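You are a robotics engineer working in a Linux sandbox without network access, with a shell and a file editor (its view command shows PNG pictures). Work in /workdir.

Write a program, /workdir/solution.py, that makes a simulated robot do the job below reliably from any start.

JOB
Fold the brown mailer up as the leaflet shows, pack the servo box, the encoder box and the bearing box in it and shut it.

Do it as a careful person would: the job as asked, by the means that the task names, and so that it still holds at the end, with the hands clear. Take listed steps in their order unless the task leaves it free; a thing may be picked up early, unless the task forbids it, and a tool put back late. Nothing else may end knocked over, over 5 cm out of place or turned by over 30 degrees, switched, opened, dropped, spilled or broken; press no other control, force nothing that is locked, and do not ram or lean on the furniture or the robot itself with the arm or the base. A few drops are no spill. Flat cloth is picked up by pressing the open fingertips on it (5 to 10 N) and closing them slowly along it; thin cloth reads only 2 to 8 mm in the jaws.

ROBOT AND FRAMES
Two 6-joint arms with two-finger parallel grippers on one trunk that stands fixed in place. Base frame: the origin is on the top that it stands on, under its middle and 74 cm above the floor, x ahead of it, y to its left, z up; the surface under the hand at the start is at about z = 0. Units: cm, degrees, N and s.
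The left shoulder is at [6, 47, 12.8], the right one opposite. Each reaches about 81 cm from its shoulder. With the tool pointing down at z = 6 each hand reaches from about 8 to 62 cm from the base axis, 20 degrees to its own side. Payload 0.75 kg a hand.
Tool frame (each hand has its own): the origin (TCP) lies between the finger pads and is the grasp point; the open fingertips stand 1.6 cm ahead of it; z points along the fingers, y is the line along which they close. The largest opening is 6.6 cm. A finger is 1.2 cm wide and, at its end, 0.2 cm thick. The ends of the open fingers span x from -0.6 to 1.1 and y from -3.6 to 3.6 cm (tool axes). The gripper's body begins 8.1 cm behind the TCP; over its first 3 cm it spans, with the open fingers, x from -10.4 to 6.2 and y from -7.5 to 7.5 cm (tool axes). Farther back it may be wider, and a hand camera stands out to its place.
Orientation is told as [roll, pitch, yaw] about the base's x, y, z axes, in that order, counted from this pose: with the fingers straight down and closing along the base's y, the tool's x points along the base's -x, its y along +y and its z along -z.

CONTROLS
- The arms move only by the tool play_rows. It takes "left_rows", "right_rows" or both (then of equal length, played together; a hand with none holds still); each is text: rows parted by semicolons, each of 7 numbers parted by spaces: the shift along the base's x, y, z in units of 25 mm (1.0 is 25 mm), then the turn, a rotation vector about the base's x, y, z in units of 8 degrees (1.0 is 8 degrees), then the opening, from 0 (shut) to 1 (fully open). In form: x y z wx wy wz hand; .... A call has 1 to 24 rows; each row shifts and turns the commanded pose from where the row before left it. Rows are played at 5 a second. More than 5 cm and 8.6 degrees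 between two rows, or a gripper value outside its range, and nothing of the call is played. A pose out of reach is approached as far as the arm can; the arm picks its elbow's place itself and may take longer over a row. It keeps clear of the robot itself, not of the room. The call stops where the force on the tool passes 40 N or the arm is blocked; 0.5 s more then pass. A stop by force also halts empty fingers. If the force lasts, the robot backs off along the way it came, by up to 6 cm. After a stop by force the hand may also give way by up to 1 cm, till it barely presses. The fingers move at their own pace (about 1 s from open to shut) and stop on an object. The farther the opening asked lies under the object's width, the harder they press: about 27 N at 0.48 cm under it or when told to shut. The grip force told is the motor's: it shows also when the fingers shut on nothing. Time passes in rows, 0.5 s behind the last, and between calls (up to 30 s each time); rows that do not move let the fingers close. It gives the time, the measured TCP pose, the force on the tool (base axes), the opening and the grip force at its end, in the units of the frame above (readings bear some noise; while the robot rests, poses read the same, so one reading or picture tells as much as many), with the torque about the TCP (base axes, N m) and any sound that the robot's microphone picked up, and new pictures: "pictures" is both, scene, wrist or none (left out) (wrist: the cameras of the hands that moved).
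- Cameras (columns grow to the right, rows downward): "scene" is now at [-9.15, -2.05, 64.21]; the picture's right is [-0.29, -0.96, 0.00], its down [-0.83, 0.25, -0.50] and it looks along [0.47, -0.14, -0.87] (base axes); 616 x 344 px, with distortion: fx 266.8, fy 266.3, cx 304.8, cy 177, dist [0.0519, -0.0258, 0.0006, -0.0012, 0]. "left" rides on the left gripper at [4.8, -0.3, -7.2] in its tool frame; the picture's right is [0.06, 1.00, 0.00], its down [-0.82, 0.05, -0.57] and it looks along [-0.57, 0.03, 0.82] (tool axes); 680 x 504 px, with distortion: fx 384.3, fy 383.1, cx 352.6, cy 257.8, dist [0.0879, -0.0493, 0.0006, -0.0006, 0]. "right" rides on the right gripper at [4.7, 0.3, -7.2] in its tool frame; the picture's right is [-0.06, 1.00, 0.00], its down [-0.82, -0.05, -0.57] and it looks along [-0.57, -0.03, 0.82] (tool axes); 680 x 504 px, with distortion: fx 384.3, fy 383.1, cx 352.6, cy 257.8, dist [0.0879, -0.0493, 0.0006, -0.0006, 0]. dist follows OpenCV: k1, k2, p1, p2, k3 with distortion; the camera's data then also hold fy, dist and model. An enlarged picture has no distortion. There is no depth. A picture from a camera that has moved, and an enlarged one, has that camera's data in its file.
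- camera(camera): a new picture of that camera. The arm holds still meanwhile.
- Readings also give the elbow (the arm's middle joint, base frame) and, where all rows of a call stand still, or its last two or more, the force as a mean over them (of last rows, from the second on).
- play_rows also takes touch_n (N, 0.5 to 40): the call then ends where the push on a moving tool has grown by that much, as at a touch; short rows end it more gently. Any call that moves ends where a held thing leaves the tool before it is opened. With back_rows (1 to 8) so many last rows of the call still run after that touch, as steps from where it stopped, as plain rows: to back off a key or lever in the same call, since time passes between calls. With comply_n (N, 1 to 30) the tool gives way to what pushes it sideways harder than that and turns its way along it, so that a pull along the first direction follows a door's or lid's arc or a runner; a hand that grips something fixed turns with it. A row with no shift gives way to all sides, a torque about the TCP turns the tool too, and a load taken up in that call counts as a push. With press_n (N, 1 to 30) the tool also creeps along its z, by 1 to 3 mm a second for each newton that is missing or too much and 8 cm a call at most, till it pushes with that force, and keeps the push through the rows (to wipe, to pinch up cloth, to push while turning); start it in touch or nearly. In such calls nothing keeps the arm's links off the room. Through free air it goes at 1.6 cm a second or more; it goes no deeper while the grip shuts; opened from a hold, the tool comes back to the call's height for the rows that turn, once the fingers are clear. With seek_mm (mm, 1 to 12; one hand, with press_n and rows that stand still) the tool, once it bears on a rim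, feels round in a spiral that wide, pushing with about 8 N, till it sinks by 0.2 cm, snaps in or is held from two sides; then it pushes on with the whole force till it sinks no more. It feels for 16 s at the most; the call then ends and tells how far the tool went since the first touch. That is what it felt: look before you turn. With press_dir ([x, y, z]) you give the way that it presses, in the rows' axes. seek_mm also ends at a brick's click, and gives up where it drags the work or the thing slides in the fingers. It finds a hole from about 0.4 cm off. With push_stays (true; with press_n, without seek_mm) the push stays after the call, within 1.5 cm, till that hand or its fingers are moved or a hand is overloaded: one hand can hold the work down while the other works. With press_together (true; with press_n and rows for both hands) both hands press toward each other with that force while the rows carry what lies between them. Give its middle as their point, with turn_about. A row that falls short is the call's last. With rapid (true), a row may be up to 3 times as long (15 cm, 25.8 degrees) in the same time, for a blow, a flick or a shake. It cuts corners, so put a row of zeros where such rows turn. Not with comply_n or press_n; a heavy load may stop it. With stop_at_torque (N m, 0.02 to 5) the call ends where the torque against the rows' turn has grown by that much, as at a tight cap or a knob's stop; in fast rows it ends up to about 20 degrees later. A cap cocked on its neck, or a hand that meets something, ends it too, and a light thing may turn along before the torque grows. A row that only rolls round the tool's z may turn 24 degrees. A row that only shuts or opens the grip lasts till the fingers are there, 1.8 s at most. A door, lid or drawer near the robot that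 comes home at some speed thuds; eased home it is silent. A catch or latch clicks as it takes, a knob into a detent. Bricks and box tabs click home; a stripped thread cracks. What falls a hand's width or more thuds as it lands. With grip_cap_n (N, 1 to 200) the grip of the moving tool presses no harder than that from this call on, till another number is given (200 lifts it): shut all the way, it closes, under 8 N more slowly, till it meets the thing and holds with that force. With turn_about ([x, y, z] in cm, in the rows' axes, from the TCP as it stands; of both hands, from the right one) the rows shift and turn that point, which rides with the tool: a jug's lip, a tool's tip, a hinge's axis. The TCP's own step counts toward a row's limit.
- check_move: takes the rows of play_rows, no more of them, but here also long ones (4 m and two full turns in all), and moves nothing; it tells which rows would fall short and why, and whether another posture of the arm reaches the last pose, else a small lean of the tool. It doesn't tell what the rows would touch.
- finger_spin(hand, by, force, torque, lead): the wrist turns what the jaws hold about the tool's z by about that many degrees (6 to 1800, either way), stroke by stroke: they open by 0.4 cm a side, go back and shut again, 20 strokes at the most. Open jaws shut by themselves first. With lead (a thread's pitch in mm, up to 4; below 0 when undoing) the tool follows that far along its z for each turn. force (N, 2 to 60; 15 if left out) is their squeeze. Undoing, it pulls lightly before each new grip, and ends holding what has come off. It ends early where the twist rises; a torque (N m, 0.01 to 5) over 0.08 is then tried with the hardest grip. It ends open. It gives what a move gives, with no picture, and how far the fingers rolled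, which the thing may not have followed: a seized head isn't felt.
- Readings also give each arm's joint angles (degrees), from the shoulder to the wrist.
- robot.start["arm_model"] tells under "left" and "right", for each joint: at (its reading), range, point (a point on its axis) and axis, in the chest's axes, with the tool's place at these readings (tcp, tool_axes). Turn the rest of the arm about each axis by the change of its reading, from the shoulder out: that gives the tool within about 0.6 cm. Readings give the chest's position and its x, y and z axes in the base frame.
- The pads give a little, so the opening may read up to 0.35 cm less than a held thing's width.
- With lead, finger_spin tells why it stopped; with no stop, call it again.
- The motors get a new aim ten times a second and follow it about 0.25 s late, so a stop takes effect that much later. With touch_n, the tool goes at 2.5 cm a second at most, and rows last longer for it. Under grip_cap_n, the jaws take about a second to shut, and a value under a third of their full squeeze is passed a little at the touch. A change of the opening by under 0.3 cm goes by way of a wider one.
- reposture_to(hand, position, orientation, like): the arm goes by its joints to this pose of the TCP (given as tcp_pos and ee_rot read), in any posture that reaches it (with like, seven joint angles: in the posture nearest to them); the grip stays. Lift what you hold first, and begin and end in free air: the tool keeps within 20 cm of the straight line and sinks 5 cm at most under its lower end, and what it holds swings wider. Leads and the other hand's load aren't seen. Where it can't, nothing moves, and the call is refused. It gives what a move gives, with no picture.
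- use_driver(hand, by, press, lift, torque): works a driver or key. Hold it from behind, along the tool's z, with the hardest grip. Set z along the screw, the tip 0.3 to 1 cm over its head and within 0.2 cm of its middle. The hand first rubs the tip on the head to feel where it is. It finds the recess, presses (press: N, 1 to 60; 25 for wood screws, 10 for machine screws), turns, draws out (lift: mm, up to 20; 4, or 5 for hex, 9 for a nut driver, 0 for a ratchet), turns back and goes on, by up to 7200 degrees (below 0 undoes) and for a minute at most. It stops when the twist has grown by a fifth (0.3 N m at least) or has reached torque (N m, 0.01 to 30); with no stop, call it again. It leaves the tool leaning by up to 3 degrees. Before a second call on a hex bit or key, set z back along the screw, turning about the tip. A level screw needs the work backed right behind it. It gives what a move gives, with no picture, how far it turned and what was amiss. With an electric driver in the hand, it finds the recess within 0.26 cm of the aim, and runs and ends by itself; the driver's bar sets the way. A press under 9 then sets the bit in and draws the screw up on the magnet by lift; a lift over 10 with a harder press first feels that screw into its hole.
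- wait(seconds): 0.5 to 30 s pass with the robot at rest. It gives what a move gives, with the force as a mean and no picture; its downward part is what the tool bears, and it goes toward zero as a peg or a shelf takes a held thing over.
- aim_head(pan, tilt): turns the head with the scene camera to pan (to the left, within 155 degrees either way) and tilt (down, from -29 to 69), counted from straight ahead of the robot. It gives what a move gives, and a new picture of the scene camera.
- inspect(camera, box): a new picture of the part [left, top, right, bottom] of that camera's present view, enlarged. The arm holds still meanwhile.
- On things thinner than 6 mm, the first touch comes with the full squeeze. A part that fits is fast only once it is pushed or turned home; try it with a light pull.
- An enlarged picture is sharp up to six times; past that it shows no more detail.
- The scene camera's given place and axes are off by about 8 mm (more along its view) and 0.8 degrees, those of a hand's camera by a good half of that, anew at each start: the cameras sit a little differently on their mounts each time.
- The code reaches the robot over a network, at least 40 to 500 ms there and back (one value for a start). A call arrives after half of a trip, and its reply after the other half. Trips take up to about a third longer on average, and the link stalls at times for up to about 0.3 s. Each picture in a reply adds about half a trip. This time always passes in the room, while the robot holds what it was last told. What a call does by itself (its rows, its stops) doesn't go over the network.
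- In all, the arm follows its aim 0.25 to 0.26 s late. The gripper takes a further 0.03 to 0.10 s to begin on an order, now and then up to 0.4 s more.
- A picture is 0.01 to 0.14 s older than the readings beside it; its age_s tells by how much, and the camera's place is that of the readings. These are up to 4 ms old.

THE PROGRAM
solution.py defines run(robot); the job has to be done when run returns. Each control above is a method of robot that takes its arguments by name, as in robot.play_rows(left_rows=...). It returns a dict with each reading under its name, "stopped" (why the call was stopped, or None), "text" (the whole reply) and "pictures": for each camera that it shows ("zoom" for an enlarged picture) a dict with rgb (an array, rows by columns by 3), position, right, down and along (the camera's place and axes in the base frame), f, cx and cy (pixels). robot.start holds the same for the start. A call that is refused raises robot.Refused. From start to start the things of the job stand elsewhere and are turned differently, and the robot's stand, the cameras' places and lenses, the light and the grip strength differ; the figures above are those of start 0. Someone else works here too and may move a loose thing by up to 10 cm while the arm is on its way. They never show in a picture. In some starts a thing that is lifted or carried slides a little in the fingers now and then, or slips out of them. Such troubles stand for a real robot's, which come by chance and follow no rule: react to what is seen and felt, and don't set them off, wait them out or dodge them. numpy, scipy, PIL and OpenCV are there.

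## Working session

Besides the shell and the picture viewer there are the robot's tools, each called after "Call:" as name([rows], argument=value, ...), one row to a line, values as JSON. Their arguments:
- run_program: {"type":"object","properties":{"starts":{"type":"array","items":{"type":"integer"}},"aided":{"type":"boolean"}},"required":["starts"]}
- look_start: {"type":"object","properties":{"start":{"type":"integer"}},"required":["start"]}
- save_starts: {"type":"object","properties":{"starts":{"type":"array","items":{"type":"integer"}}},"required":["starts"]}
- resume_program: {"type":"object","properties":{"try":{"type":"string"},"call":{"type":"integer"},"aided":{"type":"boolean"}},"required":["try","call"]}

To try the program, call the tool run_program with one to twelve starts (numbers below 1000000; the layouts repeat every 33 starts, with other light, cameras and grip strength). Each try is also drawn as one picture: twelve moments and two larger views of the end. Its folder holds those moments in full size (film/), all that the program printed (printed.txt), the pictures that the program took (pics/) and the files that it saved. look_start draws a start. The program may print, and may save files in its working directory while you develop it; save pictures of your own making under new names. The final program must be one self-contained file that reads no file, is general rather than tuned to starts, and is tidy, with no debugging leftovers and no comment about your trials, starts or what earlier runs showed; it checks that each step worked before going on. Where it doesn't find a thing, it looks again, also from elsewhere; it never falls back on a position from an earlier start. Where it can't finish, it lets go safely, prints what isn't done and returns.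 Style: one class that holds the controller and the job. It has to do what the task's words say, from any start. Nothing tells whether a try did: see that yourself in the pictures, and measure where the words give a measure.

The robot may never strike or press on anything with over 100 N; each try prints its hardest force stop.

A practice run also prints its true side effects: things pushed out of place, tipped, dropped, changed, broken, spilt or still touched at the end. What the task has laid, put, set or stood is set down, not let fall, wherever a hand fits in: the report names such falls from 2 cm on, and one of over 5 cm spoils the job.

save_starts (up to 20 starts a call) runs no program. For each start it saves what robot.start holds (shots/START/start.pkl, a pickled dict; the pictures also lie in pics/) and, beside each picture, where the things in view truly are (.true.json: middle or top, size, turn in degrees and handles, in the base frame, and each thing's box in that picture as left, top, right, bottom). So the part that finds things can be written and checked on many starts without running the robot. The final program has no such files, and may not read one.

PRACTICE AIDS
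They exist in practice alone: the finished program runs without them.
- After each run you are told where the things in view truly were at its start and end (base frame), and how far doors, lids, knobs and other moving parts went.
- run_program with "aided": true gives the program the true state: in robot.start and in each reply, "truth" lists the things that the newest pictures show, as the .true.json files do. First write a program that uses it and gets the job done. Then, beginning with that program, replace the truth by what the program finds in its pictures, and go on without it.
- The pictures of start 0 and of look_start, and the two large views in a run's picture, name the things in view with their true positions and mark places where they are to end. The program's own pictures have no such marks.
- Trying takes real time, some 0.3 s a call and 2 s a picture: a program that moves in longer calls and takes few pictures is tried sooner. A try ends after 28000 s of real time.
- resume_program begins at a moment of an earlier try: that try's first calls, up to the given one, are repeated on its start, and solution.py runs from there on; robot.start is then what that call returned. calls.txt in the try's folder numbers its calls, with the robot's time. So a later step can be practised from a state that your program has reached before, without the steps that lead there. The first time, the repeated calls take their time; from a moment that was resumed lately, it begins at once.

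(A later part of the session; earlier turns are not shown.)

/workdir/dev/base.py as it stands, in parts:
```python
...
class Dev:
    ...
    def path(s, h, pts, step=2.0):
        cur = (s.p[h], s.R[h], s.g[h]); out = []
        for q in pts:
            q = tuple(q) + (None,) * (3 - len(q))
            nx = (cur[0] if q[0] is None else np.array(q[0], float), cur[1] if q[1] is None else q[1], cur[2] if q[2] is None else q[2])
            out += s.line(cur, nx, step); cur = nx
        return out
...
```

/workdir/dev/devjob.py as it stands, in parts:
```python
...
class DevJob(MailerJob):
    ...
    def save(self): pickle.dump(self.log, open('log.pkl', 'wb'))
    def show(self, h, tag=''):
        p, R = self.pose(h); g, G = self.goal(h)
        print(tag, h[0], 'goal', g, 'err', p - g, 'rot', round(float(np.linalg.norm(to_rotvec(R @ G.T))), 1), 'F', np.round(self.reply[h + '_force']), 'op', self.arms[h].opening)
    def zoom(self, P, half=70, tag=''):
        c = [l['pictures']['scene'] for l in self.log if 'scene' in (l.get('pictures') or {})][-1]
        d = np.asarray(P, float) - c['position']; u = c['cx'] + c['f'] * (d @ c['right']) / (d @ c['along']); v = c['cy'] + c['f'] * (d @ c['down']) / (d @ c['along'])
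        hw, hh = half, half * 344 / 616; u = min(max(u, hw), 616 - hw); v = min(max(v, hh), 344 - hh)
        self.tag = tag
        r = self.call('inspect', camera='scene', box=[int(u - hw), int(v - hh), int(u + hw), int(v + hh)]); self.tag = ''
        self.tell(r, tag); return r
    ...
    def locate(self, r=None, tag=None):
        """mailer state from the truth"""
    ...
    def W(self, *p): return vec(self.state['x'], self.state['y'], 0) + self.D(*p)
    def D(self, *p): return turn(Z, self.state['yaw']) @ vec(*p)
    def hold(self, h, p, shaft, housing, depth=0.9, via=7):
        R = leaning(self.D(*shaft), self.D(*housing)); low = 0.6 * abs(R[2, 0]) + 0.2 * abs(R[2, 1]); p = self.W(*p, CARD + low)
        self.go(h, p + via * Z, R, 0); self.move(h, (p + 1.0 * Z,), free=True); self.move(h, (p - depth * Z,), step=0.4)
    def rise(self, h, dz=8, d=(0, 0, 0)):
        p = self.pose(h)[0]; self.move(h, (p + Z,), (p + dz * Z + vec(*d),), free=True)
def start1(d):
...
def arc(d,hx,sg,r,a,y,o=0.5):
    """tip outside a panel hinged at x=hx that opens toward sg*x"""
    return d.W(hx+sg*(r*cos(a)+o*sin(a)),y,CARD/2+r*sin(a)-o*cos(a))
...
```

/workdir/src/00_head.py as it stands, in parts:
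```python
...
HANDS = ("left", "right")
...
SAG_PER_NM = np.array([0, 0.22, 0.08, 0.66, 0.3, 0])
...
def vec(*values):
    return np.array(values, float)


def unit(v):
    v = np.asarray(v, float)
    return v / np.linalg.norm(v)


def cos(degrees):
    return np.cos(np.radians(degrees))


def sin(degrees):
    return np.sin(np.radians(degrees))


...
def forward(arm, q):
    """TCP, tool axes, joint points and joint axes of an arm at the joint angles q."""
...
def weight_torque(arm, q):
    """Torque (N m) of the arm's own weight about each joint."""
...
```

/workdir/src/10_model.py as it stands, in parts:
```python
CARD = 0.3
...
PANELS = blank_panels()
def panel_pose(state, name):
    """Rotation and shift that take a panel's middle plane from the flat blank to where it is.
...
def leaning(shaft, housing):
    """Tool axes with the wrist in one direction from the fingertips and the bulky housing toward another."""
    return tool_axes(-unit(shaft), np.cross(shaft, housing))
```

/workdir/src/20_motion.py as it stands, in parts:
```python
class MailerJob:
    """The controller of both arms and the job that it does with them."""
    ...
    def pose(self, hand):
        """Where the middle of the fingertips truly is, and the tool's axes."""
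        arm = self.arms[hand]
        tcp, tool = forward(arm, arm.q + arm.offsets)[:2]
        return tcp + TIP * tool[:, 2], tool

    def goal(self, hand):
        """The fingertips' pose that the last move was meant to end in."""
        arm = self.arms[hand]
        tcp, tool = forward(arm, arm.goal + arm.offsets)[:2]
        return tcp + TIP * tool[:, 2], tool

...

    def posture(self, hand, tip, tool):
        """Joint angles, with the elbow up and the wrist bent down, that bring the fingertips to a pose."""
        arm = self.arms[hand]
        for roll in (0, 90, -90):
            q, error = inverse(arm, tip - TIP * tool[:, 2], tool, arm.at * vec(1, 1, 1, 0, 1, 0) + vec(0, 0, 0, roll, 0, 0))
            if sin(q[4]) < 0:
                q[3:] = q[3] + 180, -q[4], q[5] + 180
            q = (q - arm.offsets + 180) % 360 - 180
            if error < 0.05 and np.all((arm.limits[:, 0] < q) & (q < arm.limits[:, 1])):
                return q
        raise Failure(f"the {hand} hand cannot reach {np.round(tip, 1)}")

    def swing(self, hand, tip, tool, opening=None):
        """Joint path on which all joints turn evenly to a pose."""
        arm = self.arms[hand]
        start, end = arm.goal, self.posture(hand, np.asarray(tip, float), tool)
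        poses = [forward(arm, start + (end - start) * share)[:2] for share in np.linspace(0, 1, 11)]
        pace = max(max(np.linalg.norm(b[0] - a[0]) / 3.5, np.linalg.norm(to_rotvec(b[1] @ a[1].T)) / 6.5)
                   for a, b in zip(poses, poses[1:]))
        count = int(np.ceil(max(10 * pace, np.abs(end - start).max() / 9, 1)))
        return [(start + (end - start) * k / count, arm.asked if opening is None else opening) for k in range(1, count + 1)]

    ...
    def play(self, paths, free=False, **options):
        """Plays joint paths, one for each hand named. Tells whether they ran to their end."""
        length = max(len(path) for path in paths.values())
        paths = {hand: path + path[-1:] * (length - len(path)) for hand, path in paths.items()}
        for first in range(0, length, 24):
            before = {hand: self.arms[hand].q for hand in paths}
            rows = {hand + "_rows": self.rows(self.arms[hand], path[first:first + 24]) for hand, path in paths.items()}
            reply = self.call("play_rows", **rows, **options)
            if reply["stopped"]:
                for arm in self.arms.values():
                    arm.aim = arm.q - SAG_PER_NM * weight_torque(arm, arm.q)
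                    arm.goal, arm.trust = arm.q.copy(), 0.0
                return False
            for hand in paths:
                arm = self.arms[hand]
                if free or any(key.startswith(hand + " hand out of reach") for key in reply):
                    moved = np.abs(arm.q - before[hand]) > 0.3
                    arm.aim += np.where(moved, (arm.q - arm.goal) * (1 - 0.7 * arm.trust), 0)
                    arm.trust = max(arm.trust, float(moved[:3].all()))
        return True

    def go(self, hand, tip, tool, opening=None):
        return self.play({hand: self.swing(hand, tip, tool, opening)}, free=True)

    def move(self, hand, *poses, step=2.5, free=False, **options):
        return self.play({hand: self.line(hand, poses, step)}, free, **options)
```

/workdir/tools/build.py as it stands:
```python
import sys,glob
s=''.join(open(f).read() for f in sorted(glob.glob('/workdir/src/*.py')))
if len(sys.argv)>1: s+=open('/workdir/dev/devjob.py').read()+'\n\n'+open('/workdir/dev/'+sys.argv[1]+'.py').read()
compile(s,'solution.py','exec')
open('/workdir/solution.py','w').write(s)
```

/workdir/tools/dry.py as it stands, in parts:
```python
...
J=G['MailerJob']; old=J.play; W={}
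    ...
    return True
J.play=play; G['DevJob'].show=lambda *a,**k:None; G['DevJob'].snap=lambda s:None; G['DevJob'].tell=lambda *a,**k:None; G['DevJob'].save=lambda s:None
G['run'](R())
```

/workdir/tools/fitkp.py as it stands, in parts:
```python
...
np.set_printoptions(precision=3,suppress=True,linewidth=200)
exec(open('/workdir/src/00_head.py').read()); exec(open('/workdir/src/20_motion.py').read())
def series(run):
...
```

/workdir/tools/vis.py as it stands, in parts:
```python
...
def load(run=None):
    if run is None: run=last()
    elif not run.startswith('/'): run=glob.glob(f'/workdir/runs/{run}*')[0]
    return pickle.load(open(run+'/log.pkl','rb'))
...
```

Call:
run_program(starts=[1], aided=true)

```text
start 1: the program ran to its end; ended at 126 s after 40 calls; force stops 0; side effects: none; picture: runs/026_start1/film.png
truly, at the start (base frame, cm): brown mailer middle [19.6, -4.1, 0.2], turned 90.0 degrees; servo box middle [28.1, -50.8, 0.9], turned 49.0 degrees; brown mailer inside top [19.2, -4.2, 0.3], turned 90.0 degrees; encoder box middle [31.8, 18.3, 0.8], turned 112.0 degrees; bearing box middle [1.8, 20.1, 0.8], turned 39.0 degrees; brown mailer right front ear middle [29.6, 9.4, 0.2], turned to -0.0 degrees (shut 90.0, open 0.0); brown mailer right outer wall middle [19.4, 10.4, 0.2], turned to -0.0 degrees (shut 90.0, open 0.0); brown mailer front wall middle [29.8, -4.1, 0.2], turned to 0.0 degrees (shut 90.0, open 0.0); brown mailer right wall top middle [19.4, 14.3, 0.2], turned to 0.0 degrees (shut 90.0, open 0.0); brown mailer left front ear middle [29.8, -17.6, 0.2], turned to -0.0 degrees (shut 90.0, open 0.0); brown mailer right inner wall middle [19.4, 18.3, 0.2], turned to 0.0 degrees (shut 90.0, open 0.0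); brown mailer left inner wall middle [19.7, -26.6, 0.2], turned to 0.0 degrees (shut 90.0, open 0.0); brown mailer left wall top middle [19.7, -22.6, 0.2], turned to 0.0 degrees (shut 90.0, open 0.0); brown mailer left outer wall middle [19.7, -18.6, 0.2], turned to 0.0 degrees (shut 90.0, open 0.0); brown mailer right back ear middle [9.3, 9.3, 0.2], turned to 0.0 degrees (shut 90.0, open 0.0); brown mailer back wall middle [9.2, -4.2, 0.2], turned to -0.0 degrees (shut 90.0, open 0.0)
truly, at the end (base frame, cm): brown mailer middle [34.6, 0.1, 0.2], turned 93.0 degrees; servo box middle [28.1, -50.8, 0.9], turned 49.0 degrees; brown mailer inside top [34.2, 0.1, 0.3], turned 93.0 degrees; encoder box middle [-1.6, 29.2, 0.8], turned 80.0 degrees; bearing box middle [1.8, 20.1, 0.8], turned 39.0 degrees; brown mailer right front ear middle [41.1, 14.0, 3.6], turned to -0.9 degrees (shut 90.0, open 0.0); brown mailer left back ear middle [25.2, -13.9, 0.2], turned to 0.0 degrees (shut 90.0, open 0.0); brown mailer front wall middle [41.8, 0.5, 3.7], turned to 81.6 degrees (shut 90.0, open 0.0); brown mailer left outer wall middle [35.4, -14.3, 0.2], turned to -0.0 degrees (shut 90.0, open 0.0); brown mailer right outer wall middle [33.8, 14.6, 0.2], turned to 0.0 degrees (shut 90.0, open 0.0); brown mailer left front ear middle [42.5, -13.0, 3.6], turned to -0.9 degrees (shut 90.0, open 0.0); brown mailer left wall top middle [35.6, -18.3, 0.2], turned to 0.0 degrees (shut 90.0, open 0.0); brown mailer right wall top middle [33.6, 18.6, 0.2], turned to -0.0 degrees (shut 90.0, open 0.0); brown mailer back wall middle [24.3, -0.4, 0.2], turned to 0.0 degrees (shut 90.0, open 0.0); brown mailer left inner wall middle [35.8, -22.2, 0.2], turned to -0.0 degrees (shut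 90.0, open 0.0); brown mailer right inner wall middle [33.4, 22.5, 0.2], turned to 0.0 degrees (shut 90.0, open 0.0)
truly, parts that move: brown mailer right front ear turns from 90 (shut) to 0 (open) degrees: -0 at the start, -6 to -0 on the way, -0.9 at the end; brown mailer right outer wall turns from 90 (shut) to 0 (open) degrees: -0 at the start, -0 to -0 on the way, 0 at the end; brown mailer front wall turns from 90 (shut) to 0 (open) degrees: 0 at the start, 0 to 137.9 on the way, 81.6 at the end; brown mailer right wall top turns from 90 (shut) to 0 (open) degrees: 0 at the start, 0 to 0 on the way, -0 at the end; brown mailer left front ear turns from 90 (shut) to 0 (open) degrees: -0 at the start, -6 to -0 on the way, -0.9 at the end; brown mailer right inner wall turns from 90 (shut) to 0 (open) degrees: 0 at the start, 0 to 0 on the way, 0 at the end; brown mailer left inner wall turns from 90 (shut) to 0 (open) degrees: 0 at the start, 0 to 0 on the way, -0 at the end; brown mailer left wall top turns from 90 (shut) to 0 (open) degrees: 0 at the start, 0 to 0 on the way, 0 at the end
{'name': 'encoder box', 'centre': [31.8, 18.3, 0.8], 'size': [7.0, 4.0, 1.6], 'yaw': 112.0, 'tilt': 0, 'foot_top_z': [0.0, 1.6]}
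 l goal [31.8 18.3  0.5] err [0.09 0.04 0.01] rot 0.2 F [ 10. -12.  -1.] op 3.8
  #18 dragged  ([28.0, -0.8, 0.2], 91.0, 0)
  #22 held  ([28.2, -0.4, 0.2], 91.0, 0)
  #26 under front=19 ([27.9, -0.3, 0.2], 93.0, 0)
  #28 F90 front=79 ([27.8, -0.1, 0.2], 94.0, 0)
 l goal [29.86  4.81  3.28] err [0.59 0.1  0.9 ] rot 1.5 F [12. -6.  8.] op 0.0
  #30 F150 Lfrontear=-3 Rfrontear=-3 front=136 ([27.8, -0.1, 0.2], 94.0, 0)
  #32 held Lfrontear=-6 Rfrontear=-6 front=138 ([27.8, -0.1, 0.2], 94.0, 0)
  #34 held Lfrontear=-6 Rfrontear=-6 front=138 ([27.8, -0.1, 0.2], 94.0, 0)
  #37 free Lfrontear=-1 Rfrontear=-1 front=82 ([27.8, -0.1, 0.2], 94.0, 0)
  #40 P2 Lfrontear=-1 Rfrontear=-1 front=82 ([34.6, 0.1, 0.2], 93.0, 0)
```

```bash
cd /workdir
cat > tools/clear.py <<'E'
"""hand vs panels clearance, in the mailer frame"""
import sys,glob,pickle,numpy as np,cv2
from scipy.spatial import ConvexHull
exec(''.join(open(f).read() for f in sorted(glob.glob('/workdir/src/*.py'))))
np.set_printoptions(precision=2,suppress=True,linewidth=200)
def hullpts(V,step=0.45):
    V=np.array(V,float); out=[]
    for a,b,c in V[ConvexHull(V).simplices]:
        n=int(max(np.linalg.norm(a-b),np.linalg.norm(a-c),np.linalg.norm(b-c))/step)+1
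        i,j=np.mgrid[:n+1,:n+1]; m=i+j<=n; out.append(a+np.outer(i[m]/n,b-a)+np.outer(j[m]/n,c-a))
    P=np.vstack(out); return P[np.unique(np.round(P/0.25),axis=0,return_index=True)[1]]
def prism(xu,hy): return hullpts([(x,y,-u) for x,u in xu for y in (-hy,hy)])
FING=hullpts([(x,y,0) for x in(-.6,.6) for y in(0,.2)]+[(x,y,-8) for x in(-2.5,2.5) for y in(.7,2.75)]+[(x,y,-9.6) for x in(-2,2) for y in(.7,2.75)],0.3)
FIX={'rail':prism([(-2.7,9.6),(2.7,9.6),(2.7,12.5),(-2.7,12.5)],7.8),'house':prism([(-9.6,10.5),(-12.2,14.7),(-8,17),(-6,12.7),(-4,13),(-4,15)],2.1),
 'cube':prism([(3,10),(5,8.8),(6.2,10.5),(4.5,11.7)],1.2),'body':prism([(-4,10),(3,10),(3,23),(-4,23)],2.7)}
def handpts(opening):
    d=dict(FIX)
    for s,n in((1,'+'),(-1,'-')):
        F=(FING+vec(0,opening/2,0))*vec(1,s,1); d['tip'+n]=F[F[:,2]>-1.2]; d['fin'+n]=F[F[:,2]<=-1.2]
    return d
def polydist(P,poly):
    a=poly; b=np.roll(poly,-1,0); e=b-a; w=P[:,None]-a
    t=np.clip((w*e).sum(-1)/np.maximum((e*e).sum(-1),1e-9),0,1); d=np.linalg.norm(w-t[...,None]*e,axis=-1).min(1)
    c=((a[:,1]>P[:,None,1])!=(b[:,1]>P[:,None,1]))&(w[...,0]<e[:,0]*w[...,1]/np.where(e[:,1]==0,1e-9,e[:,1]))
    return np.where(c.sum(1)%2==1,-d,d)
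def flat(**k):
    s=dict.fromkeys(PANELS,0.0); s.update(x=0,y=0,yaw=0); s.update({n.replace('_',' '):v for n,v in k.items()}); return s
def short(n): return n.replace('left ','L').replace('right ','R').replace(' ear','E')
def clear(state,tip,R,opening=0,edge=99,lim=1.0,skip=()):
    """{part:panel: clearance}; negative = roughly how deep"""
    H={n:tip+P@R.T for n,P in handpts(opening).items()}; out={}
    for n,P in H.items():
        d=np.where(P[:,2]>0,np.hypot(np.maximum(P[:,0]-edge,0),P[:,2]),np.maximum(P[:,0]-edge,P[:,2])).min()
        if d<lim and n[:3]!='tip': out[n+':table']=d
    for pn,pan in PANELS.items():
        if pn in skip: continue
        rot,sh=panel_pose(state,pn); lo,hi=pan.outline.min(0)-lim,pan.outline.max(0)+lim
        for n,P in H.items():
            Q=(P-sh)@rot; m=(Q[:,:2]>lo).all(1)&(Q[:,:2]<hi).all(1)
            if not m.any() or np.abs(Q[m,2]).min()>lim+.15: continue
            Q=Q[m]; pd=polydist(Q[:,:2],pan.outline); dz=np.abs(Q[:,2])-.15
            d=np.hypot(np.maximum(pd,0),np.maximum(dz,0)).min()
            if d<.1:
                i=pd<0; j=dz<.15
                d=-min(max(0,Q[i,2].max()+.15),max(0,.15-Q[i,2].min()),max(0,-pd[j].min())) if i.any() else 0
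            if d<lim: out[n+':'+short(pn)]=d
    return out
def fmt(c): return ' '.join(f'{k}={v:.1f}' for k,v in sorted(c.items(),key=lambda kv:kv[1]))
def handgap(a,b):
    from scipy.spatial import cKDTree
    A,B=[np.vstack([t+P@R.T for P in handpts(o).values()]) for t,R,o in (a,b)]
    return cKDTree(A[::2]).query(B[::2])[0].min()
JOB=MailerJob(SimpleNamespace(start=pickle.load(open('/workdir/shots/1/start.pkl','rb'))))
def reach(hand,tip,R,at=(0,0)):
    try: q=JOB.posture(hand,tip+vec(*at,0),R)
    except Failure: return 'UNREACHABLE'
    a=JOB.arms[hand]; return 'reach %.0f q=%s'%(np.linalg.norm(forward(a,q)[2][4]-a.points[1]),q.round().astype(int))
E
cat > /tmp/t1.py <<'E'
exec(open('/workdir/tools/clear.py').read())
at=(29,-6)
for sh,ho in (((.52,-.43,.74),(.65,.75,0)),((.52,-.43,.74),(1,.5,0)),((.5,-.55,.7),(1,.5,0)),((.45,-.5,.74),(1,.2,0))):
    R=leaning(vec(*sh),vec(*ho)); tip=vec(5.3,4,.6); print(sh,ho,reach('right',tip,R,at))
    for th in (120,130,140): print('  ',th,fmt(clear(flat(back=th),tip,R,edge=9.5,skip=['floor'])))
print('pusher')
for th,sh,ho in ((15,(0,.9,.42),(0,0,1)),(30,(-.05,.97,.2),(0,0,1)),(45,(-.15,.97,.1),(0,0,1)),(60,(-.3,.95,.1),(-.3,0,1)),(75,(-.4,.9,.15),(-.4,0,1)),(90,(-.5,.8,.3),(-.4,0,1)),(115,(-.45,.75,.45),(-.2,0,1)),(140,(-.3,.7,.65),(.3,0,1))):
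    R=leaning(vec(*sh),vec(*ho)); r=6.3;o=.5; tip=vec(-6.65-r*cos(th)-o*sin(th),8,.15+r*sin(th)-o*cos(th))
    print(th,reach('left',tip,R,at),fmt(clear(flat(back=th),tip,R,edge=9.5)))
E
python3 /tmp/t1.py
```

```text
(0.52, -0.43, 0.74) (0.65, 0.75, 0) reach 53 q=[ 42  47  68  43  77 -22]
   120 tip-:front=0.6 fin-:front=0.9 tip+:front=1.0
   130 rail:lid=-0.3 rail:tuck=0.4 tip-:front=0.6 fin-:front=0.9 tip+:front=1.0
   140 rail:lid=-3.7 rail:tuck=-1.4 body:tuck=-1.4 body:lid=0.3 tip-:front=0.6 fin-:front=0.9 tip+:front=1.0
(0.52, -0.43, 0.74) (1, 0.5, 0) reach 53 q=[42 47 68 43 77 -5]
   120 tip-:front=0.5 fin-:front=0.7 tip+:front=0.8
   130 tip-:front=0.5 rail:tuck=0.5 rail:lid=0.5 fin-:front=0.7 tip+:front=0.8
   140 rail:lid=-3.0 rail:tuck=-2.2 body:tuck=-1.6 cube:lid=-0.2 body:lid=0.1 tip-:front=0.5 fin-:front=0.7 tip+:front=0.8
(0.5, -0.55, 0.7) (1, 0.5, 0) reach 51 q=[ 41  44  76  50  71 -13]
   120 tip-:front=0.5 fin-:front=0.6 tip+:front=0.8 fin-:table=0.9
   130 tip-:front=0.5 rail:lid=0.5 rail:tuck=0.5 fin-:front=0.6 tip+:front=0.8 fin-:table=0.9
   140 rail:lid=-3.0 rail:tuck=-2.2 body:tuck=-1.4 cube:lid=0.2 body:lid=0.2 tip-:front=0.5 fin-:front=0.6 tip+:front=0.8 fin-:table=0.9
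(0.45, -0.5, 0.74) (1, 0.2, 0) reach 51 q=[42 43 76 46 69  4]
   120 tip-:front=0.5 fin-:front=0.7 tip+:front=0.7 fin-:table=1.0
   130 tip-:front=0.5 fin-:front=0.7 tip+:front=0.7 rail:tuck=0.8 rail:lid=0.8 fin-:table=1.0
   140 body:tuck=-2.8 rail:lid=-2.7 rail:tuck=-2.2 cube:lid=-1.2 body:lid=-0.5 tip-:front=0.5 fin-:front=0.7 tip+:front=0.7 fin-:table=1.0
pusher
15 reach 28 q=[  68   22  137  152   46 -169] tip+:back=-1.0 fin+:back=-0.9 fin-:back=-0.9 tip-:back=-0.8 fin+:LbackE=-0.6 fin-:LbackE=-0.5 fin-:lid=0.0 fin-:Lwing=0.0 cube:table=0.1 tip-:lid=0.3 tip+:lid=0.9 tip-:Lwing=0.9 fin+:lid=1.0
30 UNREACHABLE fin+:LbackE=-1.2 fin+:back=-1.2 cube:table=-1.1 tip+:back=-0.8 fin-:back=-0.7 fin-:Lwing=-0.5 tip-:back=-0.4 fin-:lid=-0.2 fin-:LbackE=-0.1 tip-:lid=0.1 rail:Lwing=0.4 fin+:lid=0.6 tip+:lid=0.6 fin+:Lwing=0.8 tip-:Lwing=0.8
45 UNREACHABLE fin+:LbackE=-1.8 fin+:back=-1.1 cube:table=-0.9 tip+:back=-0.5 fin-:Lwing=-0.4 fin-:back=-0.2 tip-:back=-0.1 tip-:lid=0.0 fin-:lid=0.0 fin+:lid=0.2 fin-:LbackE=0.3 fin+:Lwing=0.3 tip+:lid=0.4 tip-:Lwing=0.7 tip+:Lwing=0.9
60 UNREACHABLE fin+:Lwing=-0.5 fin+:back=-0.2 fin+:LbackE=-0.2 fin+:lid=-0.2 tip+:back=-0.1 tip+:lid=0.0 cube:table=0.1 tip-:back=0.2 house:Lwing=0.4 tip-:lid=0.4 fin-:lid=0.5 fin-:back=0.5 fin-:Lwing=0.6 tip+:Lwing=0.7 tip-:Lwing=0.9
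75 reach 26 q=[  78   23  140 -167   65  155] tip+:back=0.2 fin+:back=0.2 fin+:lid=0.2 fin+:LbackE=0.3 tip+:lid=0.3 fin+:Lwing=0.3 tip-:back=0.3 tip-:lid=0.6 fin-:back=0.9 tip+:Lwing=0.9 fin-:lid=0.9
90 reach 28 q=[  80   17  136 -151   48  146] tip+:back=0.0 tip-:back=0.3 fin+:back=0.4 tip+:lid=0.4 fin+:LbackE=0.5 fin+:lid=0.6 tip-:lid=0.7 fin+:Lwing=0.7 fin-:back=0.9 tip+:Lwing=1.0
115 reach 30 q=[  73   13  132 -154   30  152] tip+:back=0.0 tip-:back=0.2 fin+:back=0.4 tip+:lid=0.6 fin+:LbackE=0.7 tip-:lid=0.8 fin+:lid=0.8 fin-:back=0.9 fin+:Lwing=1.0
140 reach 34 q=[  64   14  124  164    7 -147] tip+:back=0.0 tip-:back=0.2 tip+:lid=0.6 fin+:back=0.6 tip-:lid=0.7 fin+:lid=0.9 fin+:LbackE=1.0
```

```bash
cd /workdir && python3 - <<'E'
s=open('src/20_motion.py').read()
s=s.replace('''        """Joint angles, with the elbow up and the wrist bent down, that bring the fingertips to a pose."""''','''        """Joint angles, with the elbow up and the forearm little rolled, that bring the fingertips to a pose."""''')
s=s.replace('''            if sin(q[4]) < 0:
''','''            if cos(q[3]) < (-0.3 if sin(q[4]) > 0 else 0.3):
''')
s=s.replace('''    def go(self, hand, tip, tool, opening=None):
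        return self.play({hand: self.swing(hand, tip, tool, opening)}, free=True)
''','''    def go(self, hand, tip, tool, opening=None):
        """Moves through free air to a pose, by the joints where the wrist has to bend over to its other side."""
        arm = self.arms[hand]
        q = self.posture(hand, np.asarray(tip, float), tool)
        if q[4] * arm.q[4] < 0:
            tcp, axes = forward(arm, q)[:2]
            angles = Rotation.from_matrix(axes @ np.diag([-1.0, 1, -1])).as_euler("xyz", degrees=True)
            self.call("reposture_to", hand=hand, position=tcp.tolist(), orientation=angles.tolist(),
                      like=np.insert(q, 2, 0).tolist())
            arm.aim, arm.goal, arm.trust = q, arm.q.copy(), 0.0
        return self.play({hand: self.swing(hand, tip, tool, opening)}, free=True)
''')
open('src/20_motion.py','w').write(s)
s=open('tools/dry.py').read()
s=s.replace("J.play=play;","""oc=J.call
def call(self,name,**a):
    if name=='reposture_to':
        arm=self.arms[a['hand']]; arm.q=np.array(a['like'])[G['JOINTS']]; print('   reposture',a['hand'],arm.q.round())
    return oc(self,name,**a)
J.call=call
J.play=play;""")
open('tools/dry.py','w').write(s)
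E
cat > dev/e14.py <<'E'
def backtip(d,th,y,r=5.9,o=0.6): return arc(d,-6.65,-1,r,th,y,o)
def run(robot):
    d = DevJob(robot,('026',18))
    try:
        EDGE=38.5; goal=vec(EDGE-1.6,-8,0)
        d.hold('right',(-2,0),(-.1,-.3,1),(-1,-.6,0),0.7,via=2)
        v=goal-d.W(0,0,0); d.move('right',(d.goal('right')[0]+v+0.8*unit(v),),step=0.7); d.rise('right',3); d.locate(tag='P2')
        d.state.update(x=goal[0],y=goal[1]) if abs(d.state['x']-goal[0])>4 else None
        RL=leaning(d.D(0,.88,.47),Z)
        d.go('left',d.W(-12,22,16),RL,0); d.move('left',(d.W(-12,19.5,5),),free=True); d.move('left',(d.W(-12,18.5,1.9),),step=1,free=True); d.show('left')
        R=leaning(d.D(.1,-.55,.83),d.D(1,.2,0)); p=d.W(5.6,6,0.7)
        d.go('right',p+8*Z,R,0); d.move('right',(p+Z,),free=True)
        lever=p[0]-EDGE; print('lever',lever)
        for t in (12,24):
            d.move('right',(vec(EDGE+lever*cos(t),p[1],0.5-lever*sin(t)),),step=0.3); d.show('right'); d.zoom((30,-5,3),100,'tilt%d'%t)
        d.move('left',(d.W(-11.2,8,1.9),),step=1); d.show('left'); d.zoom((30,-5,3),100,'in')
    finally: d.save()
E
python3 tools/build.py e14 && V=1 python3 tools/dry.py 026 18
```

```text
    right [  65.   24.   95.    6.   44. -148.] [26. -1.  4.] minz 4.3 reach 45
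    right [  65.   25.   96.    6.   42. -148.] [26. -1.  3.] minz 3.3 reach 45
    right [  65.   26.   97.    6.   39. -148.] [26. -1.  2.] minz 1.6 reach 45
    right [  48.   24.  101.   14.   39. -169.] [36. -9.  2.] minz 1.6 reach 44
    right [  48.   21.   99.   13.   44. -168.] [36. -9.  5.] minz 2.7 reach 44
    left [  38.  -14.  139.   85.   43. -113.] [25. 15. 17.] minz 15.1 reach 30
    left [  42.    8.  143.  117.   45. -152.] [25. 13.  6.] minz 5.8 reach 26
    left [  44.   16.  142.  124.   47. -160.] [25. 12.  3.] minz 2.7 reach 25
    right [39. 34. 70. 37. 62. 15.] [43. -3. 11.] minz 4.8 reach 53
    right [39. 39. 75. 40. 54.  8.] [43. -3.  4.] minz 3.9 reach 52
lever 3.8944326542520855
    right [40. 41. 76. 42. 52.  6.] [43. -3.  2.] minz 1.8 reach 51
    right [40. 42. 77. 42. 51.  5.] [43. -3.  1.] minz 1.1 reach 51
    left [  56.   25.  123.  128.   37. -152.] [26.  1.  3.] minz 2.7 reach 34
```

```bash
cd /workdir && python3 - <<'E'
s=open('src/20_motion.py').read()
s=s.replace('''    def posture(self, hand, tip, tool):
        """Joint angles, with the elbow up and the forearm little rolled, that bring the fingertips to a pose."""''','''    def posture(self, hand, tip, tool, bend=1):
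        """Joint angles that bring the fingertips to a pose, with the wrist bent down (1) or up (-1)."""''')
s=s.replace("if cos(q[3]) < (-0.3 if sin(q[4]) > 0 else 0.3):","if sin(q[4]) * bend < 0:")
s=s.replace("def swing(self, hand, tip, tool, opening=None):","def swing(self, hand, end, opening=None):").replace('''"""Joint path on which all joints turn evenly to a pose."""''','''"""Joint path on which all joints turn evenly to the angles given."""''')
s=s.replace("start, end = arm.goal, self.posture(hand, np.asarray(tip, float), tool)","start = arm.goal")
s=s.replace("def go(self, hand, tip, tool, opening=None):","def go(self, hand, tip, tool, opening=None, bend=1):").replace("q = self.posture(hand, np.asarray(tip, float), tool)\n        if q[4]","q = self.posture(hand, np.asarray(tip, float), tool, bend)\n        if q[4]")
s=s.replace("self.swing(hand, tip, tool, opening)}","self.swing(hand, q, opening)}")
open('src/20_motion.py','w').write(s)
s=open('tools/clear.py').read()
s=s.replace("def reach(hand,tip,R,at=(0,0)):","def reach(hand,tip,R,at=(0,0),bend=1):").replace("tip+vec(*at,0),R)","tip+vec(*at,0),R,bend)")
open('tools/clear.py','w').write(s)
E
sed -i 's/d.W(-12,22,16),RL,0)/d.W(-12,22,16),RL,0,-1)/' dev/e14.py; python3 tools/build.py e14 && V=1 python3 tools/dry.py 026 18 | tail -10
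```

```text
   reposture left [ 38. -14. 139. -95. -44.  67.]
    left [ 38. -14. 139. -95. -44.  67.] [24. 15. 17.] minz 17.0 reach 27
    left [ 42.   8. 143. -63. -46.  28.] [25. 13.  6.] minz 6.1 reach 26
    left [ 44.  16. 142. -56. -48.  20.] [25. 12.  3.] minz 3.0 reach 25
    right [39. 34. 70. 37. 62. 15.] [43. -3. 11.] minz 4.8 reach 53
    right [39. 39. 75. 40. 54.  8.] [43. -3.  4.] minz 3.9 reach 52
lever 3.8944326542520855
    right [40. 41. 76. 42. 52.  6.] [43. -3.  2.] minz 1.8 reach 51
    right [40. 42. 77. 42. 51.  5.] [43. -3.  1.] minz 1.1 reach 51
    left [ 56.  25. 123. -52. -38.  28.] [26.  1.  3.] minz 3.0 reach 34
```

Call:
resume_program(try="026_start1", call=18, aided=true)

```text
start 1: the program ran to its end; ended at 65 s after 19 calls; force stops 0; side effects: spares is still touched; picture: runs/027_start1/film.png
truly, at the start (base frame, cm): brown mailer middle [19.6, -4.1, 0.2], turned 90.0 degrees; servo box middle [28.1, -50.8, 0.9], turned 49.0 degrees; brown mailer inside top [19.2, -4.2, 0.3], turned 90.0 degrees; encoder box middle [31.8, 18.3, 0.8], turned 112.0 degrees; bearing box middle [1.8, 20.1, 0.8], turned 39.0 degrees; brown mailer right front ear middle [29.6, 9.4, 0.2], turned to -0.0 degrees (shut 90.0, open 0.0); brown mailer right outer wall middle [19.4, 10.4, 0.2], turned to -0.0 degrees (shut 90.0, open 0.0); brown mailer front wall middle [29.8, -4.1, 0.2], turned to 0.0 degrees (shut 90.0, open 0.0); brown mailer right wall top middle [19.4, 14.3, 0.2], turned to 0.0 degrees (shut 90.0, open 0.0); brown mailer left front ear middle [29.8, -17.6, 0.2], turned to -0.0 degrees (shut 90.0, open 0.0); brown mailer right inner wall middle [19.4, 18.3, 0.2], turned to 0.0 degrees (shut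 90.0, open 0.0); brown mailer left inner wall middle [19.7, -26.6, 0.2], turned to 0.0 degrees (shut 90.0, open 0.0); brown mailer left wall top middle [19.7, -22.6, 0.2], turned to 0.0 degrees (shut 90.0, open 0.0); brown mailer left outer wall middle [19.7, -18.6, 0.2], turned to 0.0 degrees (shut 90.0, open 0.0); brown mailer right back ear middle [9.3, 9.3, 0.2], turned to 0.0 degrees (shut 90.0, open 0.0); brown mailer back wall middle [9.2, -4.2, 0.2], turned to -0.0 degrees (shut 90.0, open 0.0)
truly, at the end (base frame, cm): brown mailer middle [33.8, -4.9, 0.2], turned 89.0 degrees; servo box middle [28.1, -50.8, 0.9], turned 49.0 degrees; brown mailer inside top [33.4, -4.9, 0.3], turned 89.0 degrees; encoder box middle [-1.6, 29.2, 0.8], turned 80.0 degrees; bearing box middle [1.8, 20.1, 0.8], turned 39.0 degrees; brown mailer right back ear middle [23.9, 8.8, 0.2], turned to 0.1 degrees (shut 90.0, open 0.0); brown mailer front wall middle [44.1, -5.1, 0.2], turned to 0.1 degrees (shut 90.0, open 0.0); brown mailer right front ear middle [44.3, 8.4, 0.2], turned to 0.0 degrees (shut 90.0, open 0.0); brown mailer back wall middle [23.5, -4.7, 0.2], turned to -0.0 degrees (shut 90.0, open 0.0); brown mailer right lid wing middle [13.6, 8.0, 0.2], turned to 0.0 degrees (shut 90.0, open 0.0); brown mailer right outer wall middle [34.1, 9.6, 0.2], turned to 0.0 degrees (shut 90.0, open 0.0); brown mailer lid middle [13.4, -4.5, 0.2], turned to -0.0 degrees (shut 90.0, open 0.0); brown mailer right wall top middle [34.2, 13.6, 0.2], turned to 0.0 degrees (shut 90.0, open 0.0); brown mailer right inner wall middle [34.3, 17.5, 0.2], turned to 0.0 degrees (shut 90.0, open 0.0); brown mailer left front ear middle [43.8, -18.6, 0.2], turned to 0.0 degrees (shut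 90.0, open 0.0); brown mailer left outer wall middle [33.6, -19.4, 0.2], turned to 0.0 degrees (shut 90.0, open 0.0)
truly, parts that move: brown mailer right front ear turns from 90 (shut) to 0 (open) degrees: -0 at the start, -0 to -0 on the way, 0 at the end; brown mailer right outer wall turns from 90 (shut) to 0 (open) degrees: -0 at the start, -0 to -0 on the way, 0 at the end; brown mailer front wall turns from 90 (shut) to 0 (open) degrees: 0 at the start, 0 to 0.1 on the way, 0.1 at the end; brown mailer right wall top turns from 90 (shut) to 0 (open) degrees: 0 at the start, 0 to 0 on the way, 0 at the end; brown mailer left front ear turns from 90 (shut) to 0 (open) degrees: -0 at the start, -0 to -0 on the way, 0 at the end; brown mailer right inner wall turns from 90 (shut) to 0 (open) degrees: 0 at the start, 0 to 0 on the way, 0 at the end; brown mailer left inner wall turns from 90 (shut) to 0 (open) degrees: 0 at the start, 0 to 0 on the way, 0 at the end; brown mailer left wall top turns from 90 (shut) to 0 (open) degrees: 0 at the start, 0 to 0 on the way, 0 at the end
  #24 P2  ([33.8, -4.9, 0.2], 89.0, 0)
 l goal [22.12 13.81  1.9 ] err [-0.02  0.   -0.24] rot 0.5 F [-6.  8.  7.] op 0.0
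lever 1.0038615314994885
 r goal [39.48  1.    0.29] err [-0.07  0.12  0.16] rot 0.3 F [ 0. -1.  7.] op 0.0
  #33 tilt12  ([33.9, -4.9, 0.2], 89.0, 0)
 r goal [39.42  1.    0.09] err [-0.01  0.13  0.35] rot 0.5 F [0. 1. 7.] op 0.0
  #35 tilt24  ([33.8, -4.9, 0.2], 89.0, 0)
 l goal [22.74  3.29  1.9 ] err [-0.08  0.04 -0.28] rot 0.4 F [-5. 11.  5.] op 0.0
  #37 in  ([33.8, -4.9, 0.2], 89.0, 0)
```

View /workdir/runs/027_start1/film.png

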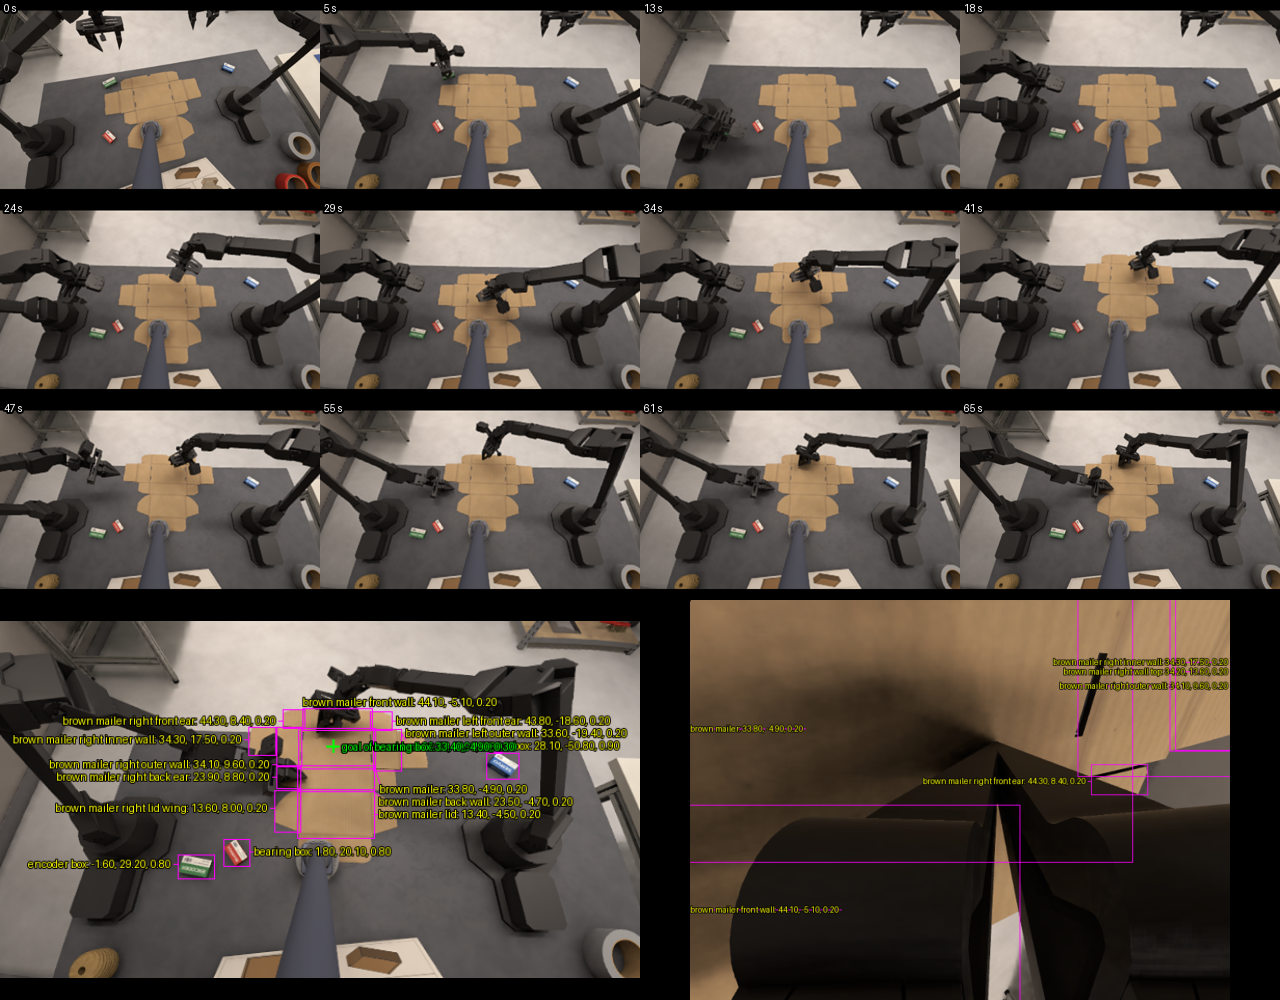

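```bash
cd /workdir && cat tools/tr.py; python3 - <<'E'
import sys; sys.path.insert(0,'tools')
exec(open('tools/clear.py').read())
L=pickle.load(open(glob.glob('runs/027*')[0]+'/log.pkl','rb'))
a=JOB.arms['right']
for k in list(range(13,25))+[30,31,32,34]:
    l=L[k]
    if 'q' not in l or 'right_force' not in l: continue
    f=lambda q:(lambda t,R:t+1.6*R[:,2])(*forward(a,q)[:2])
    print(k,l['call'],f(l['q']['right']),f(l['goal']['right']),l['right_force'],l['time_s'])
E
```

```text
import sys; sys.path.insert(0,'/workdir/tools')
from vis import *
np.set_printoptions(precision=2,suppress=True,linewidth=200)
L=load(sys.argv[1]); a,b=int(sys.argv[2]),int(sys.argv[3]); hs=sys.argv[4:] or ['left','right']
for k in range(a,min(b+1,len(L))):
    l=L[k]; M=[(t['centre'][:2],t['yaw'],t['tilt']) for t in l.get('truth',[]) if t['name']=='brown mailer']
    print(k,l['call'][:4],*[f"{h[0]} {l[h+'_tcp_pos']} F{np.round(l[h+'_force']).astype(int)}" for h in hs if h+'_tcp_pos' in l],*M)
13 play_rows [17.64 -4.01  7.36] [17.6  -4.1   7.43] [-0.9, -2.6, 3.2] 26.1
14 play_rows [17.62 -3.98  1.5 ] [17.6  -4.1   1.43] [-0.1, 1.9, 5.7] 27.2
15 play_rows [17.69 -3.79  0.47] [17.6  -4.1  -0.27] [-1.0, 0.1, 17.0] 28.8
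16 play_rows [26.78 -0.6   0.46] [27.1  -1.1  -0.27] [-4.3, -3.0, 4.7] 32.9
17 play_rows [26.74 -0.66  2.83] [26.78 -0.6   2.46] [0.2, -0.8, -8.4] 33.9
19 play_rows [26.01 -0.77  2.6 ] [26.   -0.83  2.48] [6.7, 15.3, -3.6] 34.9
20 play_rows [25.99 -0.79  1.35] [26.   -0.83  1.47] [2.1, 2.6, 5.2] 35.6
21 play_rows [26.03 -0.44  0.48] [26.   -0.84 -0.22] [1.9, 2.2, 17.7] 37.2
22 play_rows [35.55 -8.38  0.44] [35.52 -8.54 -0.22] [3.0, 3.9, -1.1] 41.4
23 play_rows [35.53 -8.46  3.52] [35.55 -8.38  3.44] [1.0, 0.8, -8.4] 42.4
30 play_rows [39.54  1.08  8.67] [39.5  1.   8.7] [-15.5, -13.7, -1.3] 57.7
31 play_rows [39.58  0.93  1.6 ] [39.5  1.   1.7] [2.1, 2.7, 4.7] 59.0
32 play_rows [39.42  1.12  0.46] [39.48  1.    0.29] [0.1, -1.2, 7.0] 60.5
34 play_rows [39.41  1.13  0.44] [39.42  1.    0.09] [0.2, 1.4, 6.9] 61.4
```

```bash
cd /workdir && python3 - <<'E'
s=open('src/20_motion.py').read()
s=s.replace('''            if reply["stopped"]:
                for arm in self.arms.values():
                    arm.aim = arm.q - SAG_PER_NM * weight_torque(arm, arm.q)
                    arm.goal, arm.trust = arm.q.copy(), 0.0
                return False
''','''            if reply["stopped"]:
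                for hand in HANDS:
                    self.rest(hand)
                return False
''')
s=s.replace('''    def go(self''','''    def rest(self, hand):
        """Takes the place where an arm has come to rest as its goal."""
        arm = self.arms[hand]
        arm.aim = arm.q - SAG_PER_NM * weight_torque(arm, arm.q)
        arm.goal, arm.trust = arm.q.copy(), 0.0

    def go(self''')
open('src/20_motion.py','w').write(s)
s=open('dev/devjob.py').read()
s=s.replace('''    def rise(self''','''    def press(self, h, p, shaft, housing, n=12, via=7, stay=True):
        R = leaning(self.D(*shaft), self.D(*housing)); low = 0.6 * abs(R[2, 0]) + 0.2 * abs(R[2, 1]); p = self.W(*p, CARD + low)
        self.go(h, p + via * Z, R, 0); self.move(h, (p + 0.8 * Z,), free=True)
        self.move(h, (p,), *[(p,)] * 4, step=0.4, press_n=n, press_dir=[0, 0, -1], push_stays=stay)
    def rise(self''').replace("p = self.pose(h)[0]; self.move(h, (p + Z,)","self.rest(h); p = self.pose(h)[0]; self.move(h, (p + Z,)")
open('dev/devjob.py','w').write(s)
E
cat > dev/e14.py <<'E'
def backtip(d,th,y,r=5.9,o=0.6): return arc(d,-6.65,-1,r,th,y,o)
def run(robot):
    d = DevJob(robot,('027',24))
    try:
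        EDGE=38.5; goal=vec(EDGE-1.6,-8,0)
        d.press('right',(-2,0),(-.1,-.3,1),(-1,-.6,0),via=2.5,stay=False); d.show('right'); print(d.reply['text'][:300])
        v=goal-d.W(0,0,0); d.move('right',(d.goal('right')[0]+v,),step=0.5,press_n=12,press_dir=[0,0,-1]); d.show('right'); d.rise('right',3); d.show('right'); d.locate(tag='P2')
        RL=leaning(d.D(0,.88,.47),Z)
        d.go('left',d.W(-12,22,16),RL,0,-1); d.move('left',(d.W(-12,19.5,5),),free=True); d.move('left',(d.W(-12,18.5,1.9),),step=1,free=True); d.show('left')
        R=leaning(d.D(.1,-.55,.83),d.D(1,.2,0)); p=d.W(5.6,6,0.7)
        d.go('right',p+8*Z,R,0); d.move('right',(p+Z,),free=True)
        lever=p[0]-EDGE; print('lever',lever)
        for t in (12,24):
            d.move('right',(vec(EDGE+lever*cos(t),p[1],0.3-lever*sin(t)),),step=0.3); d.show('right'); d.zoom((30,-5,3),100,'tilt%d'%t)
        d.move('left',(d.W(-11.2,8,1.9),),step=1); d.show('left'); d.zoom((30,-5,3),100,'in')
    finally: d.save()
E
python3 tools/build.py e14 && python3 tools/dry.py 027 24
```

```text
Traceback (most recent call last):
  File "/workdir/tools/dry.py", line 27, in <module>
    G['run'](R())
    ~~~~~~~~^^^^^
  File "<string>", line 419, in run
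KeyError: 'text'
```

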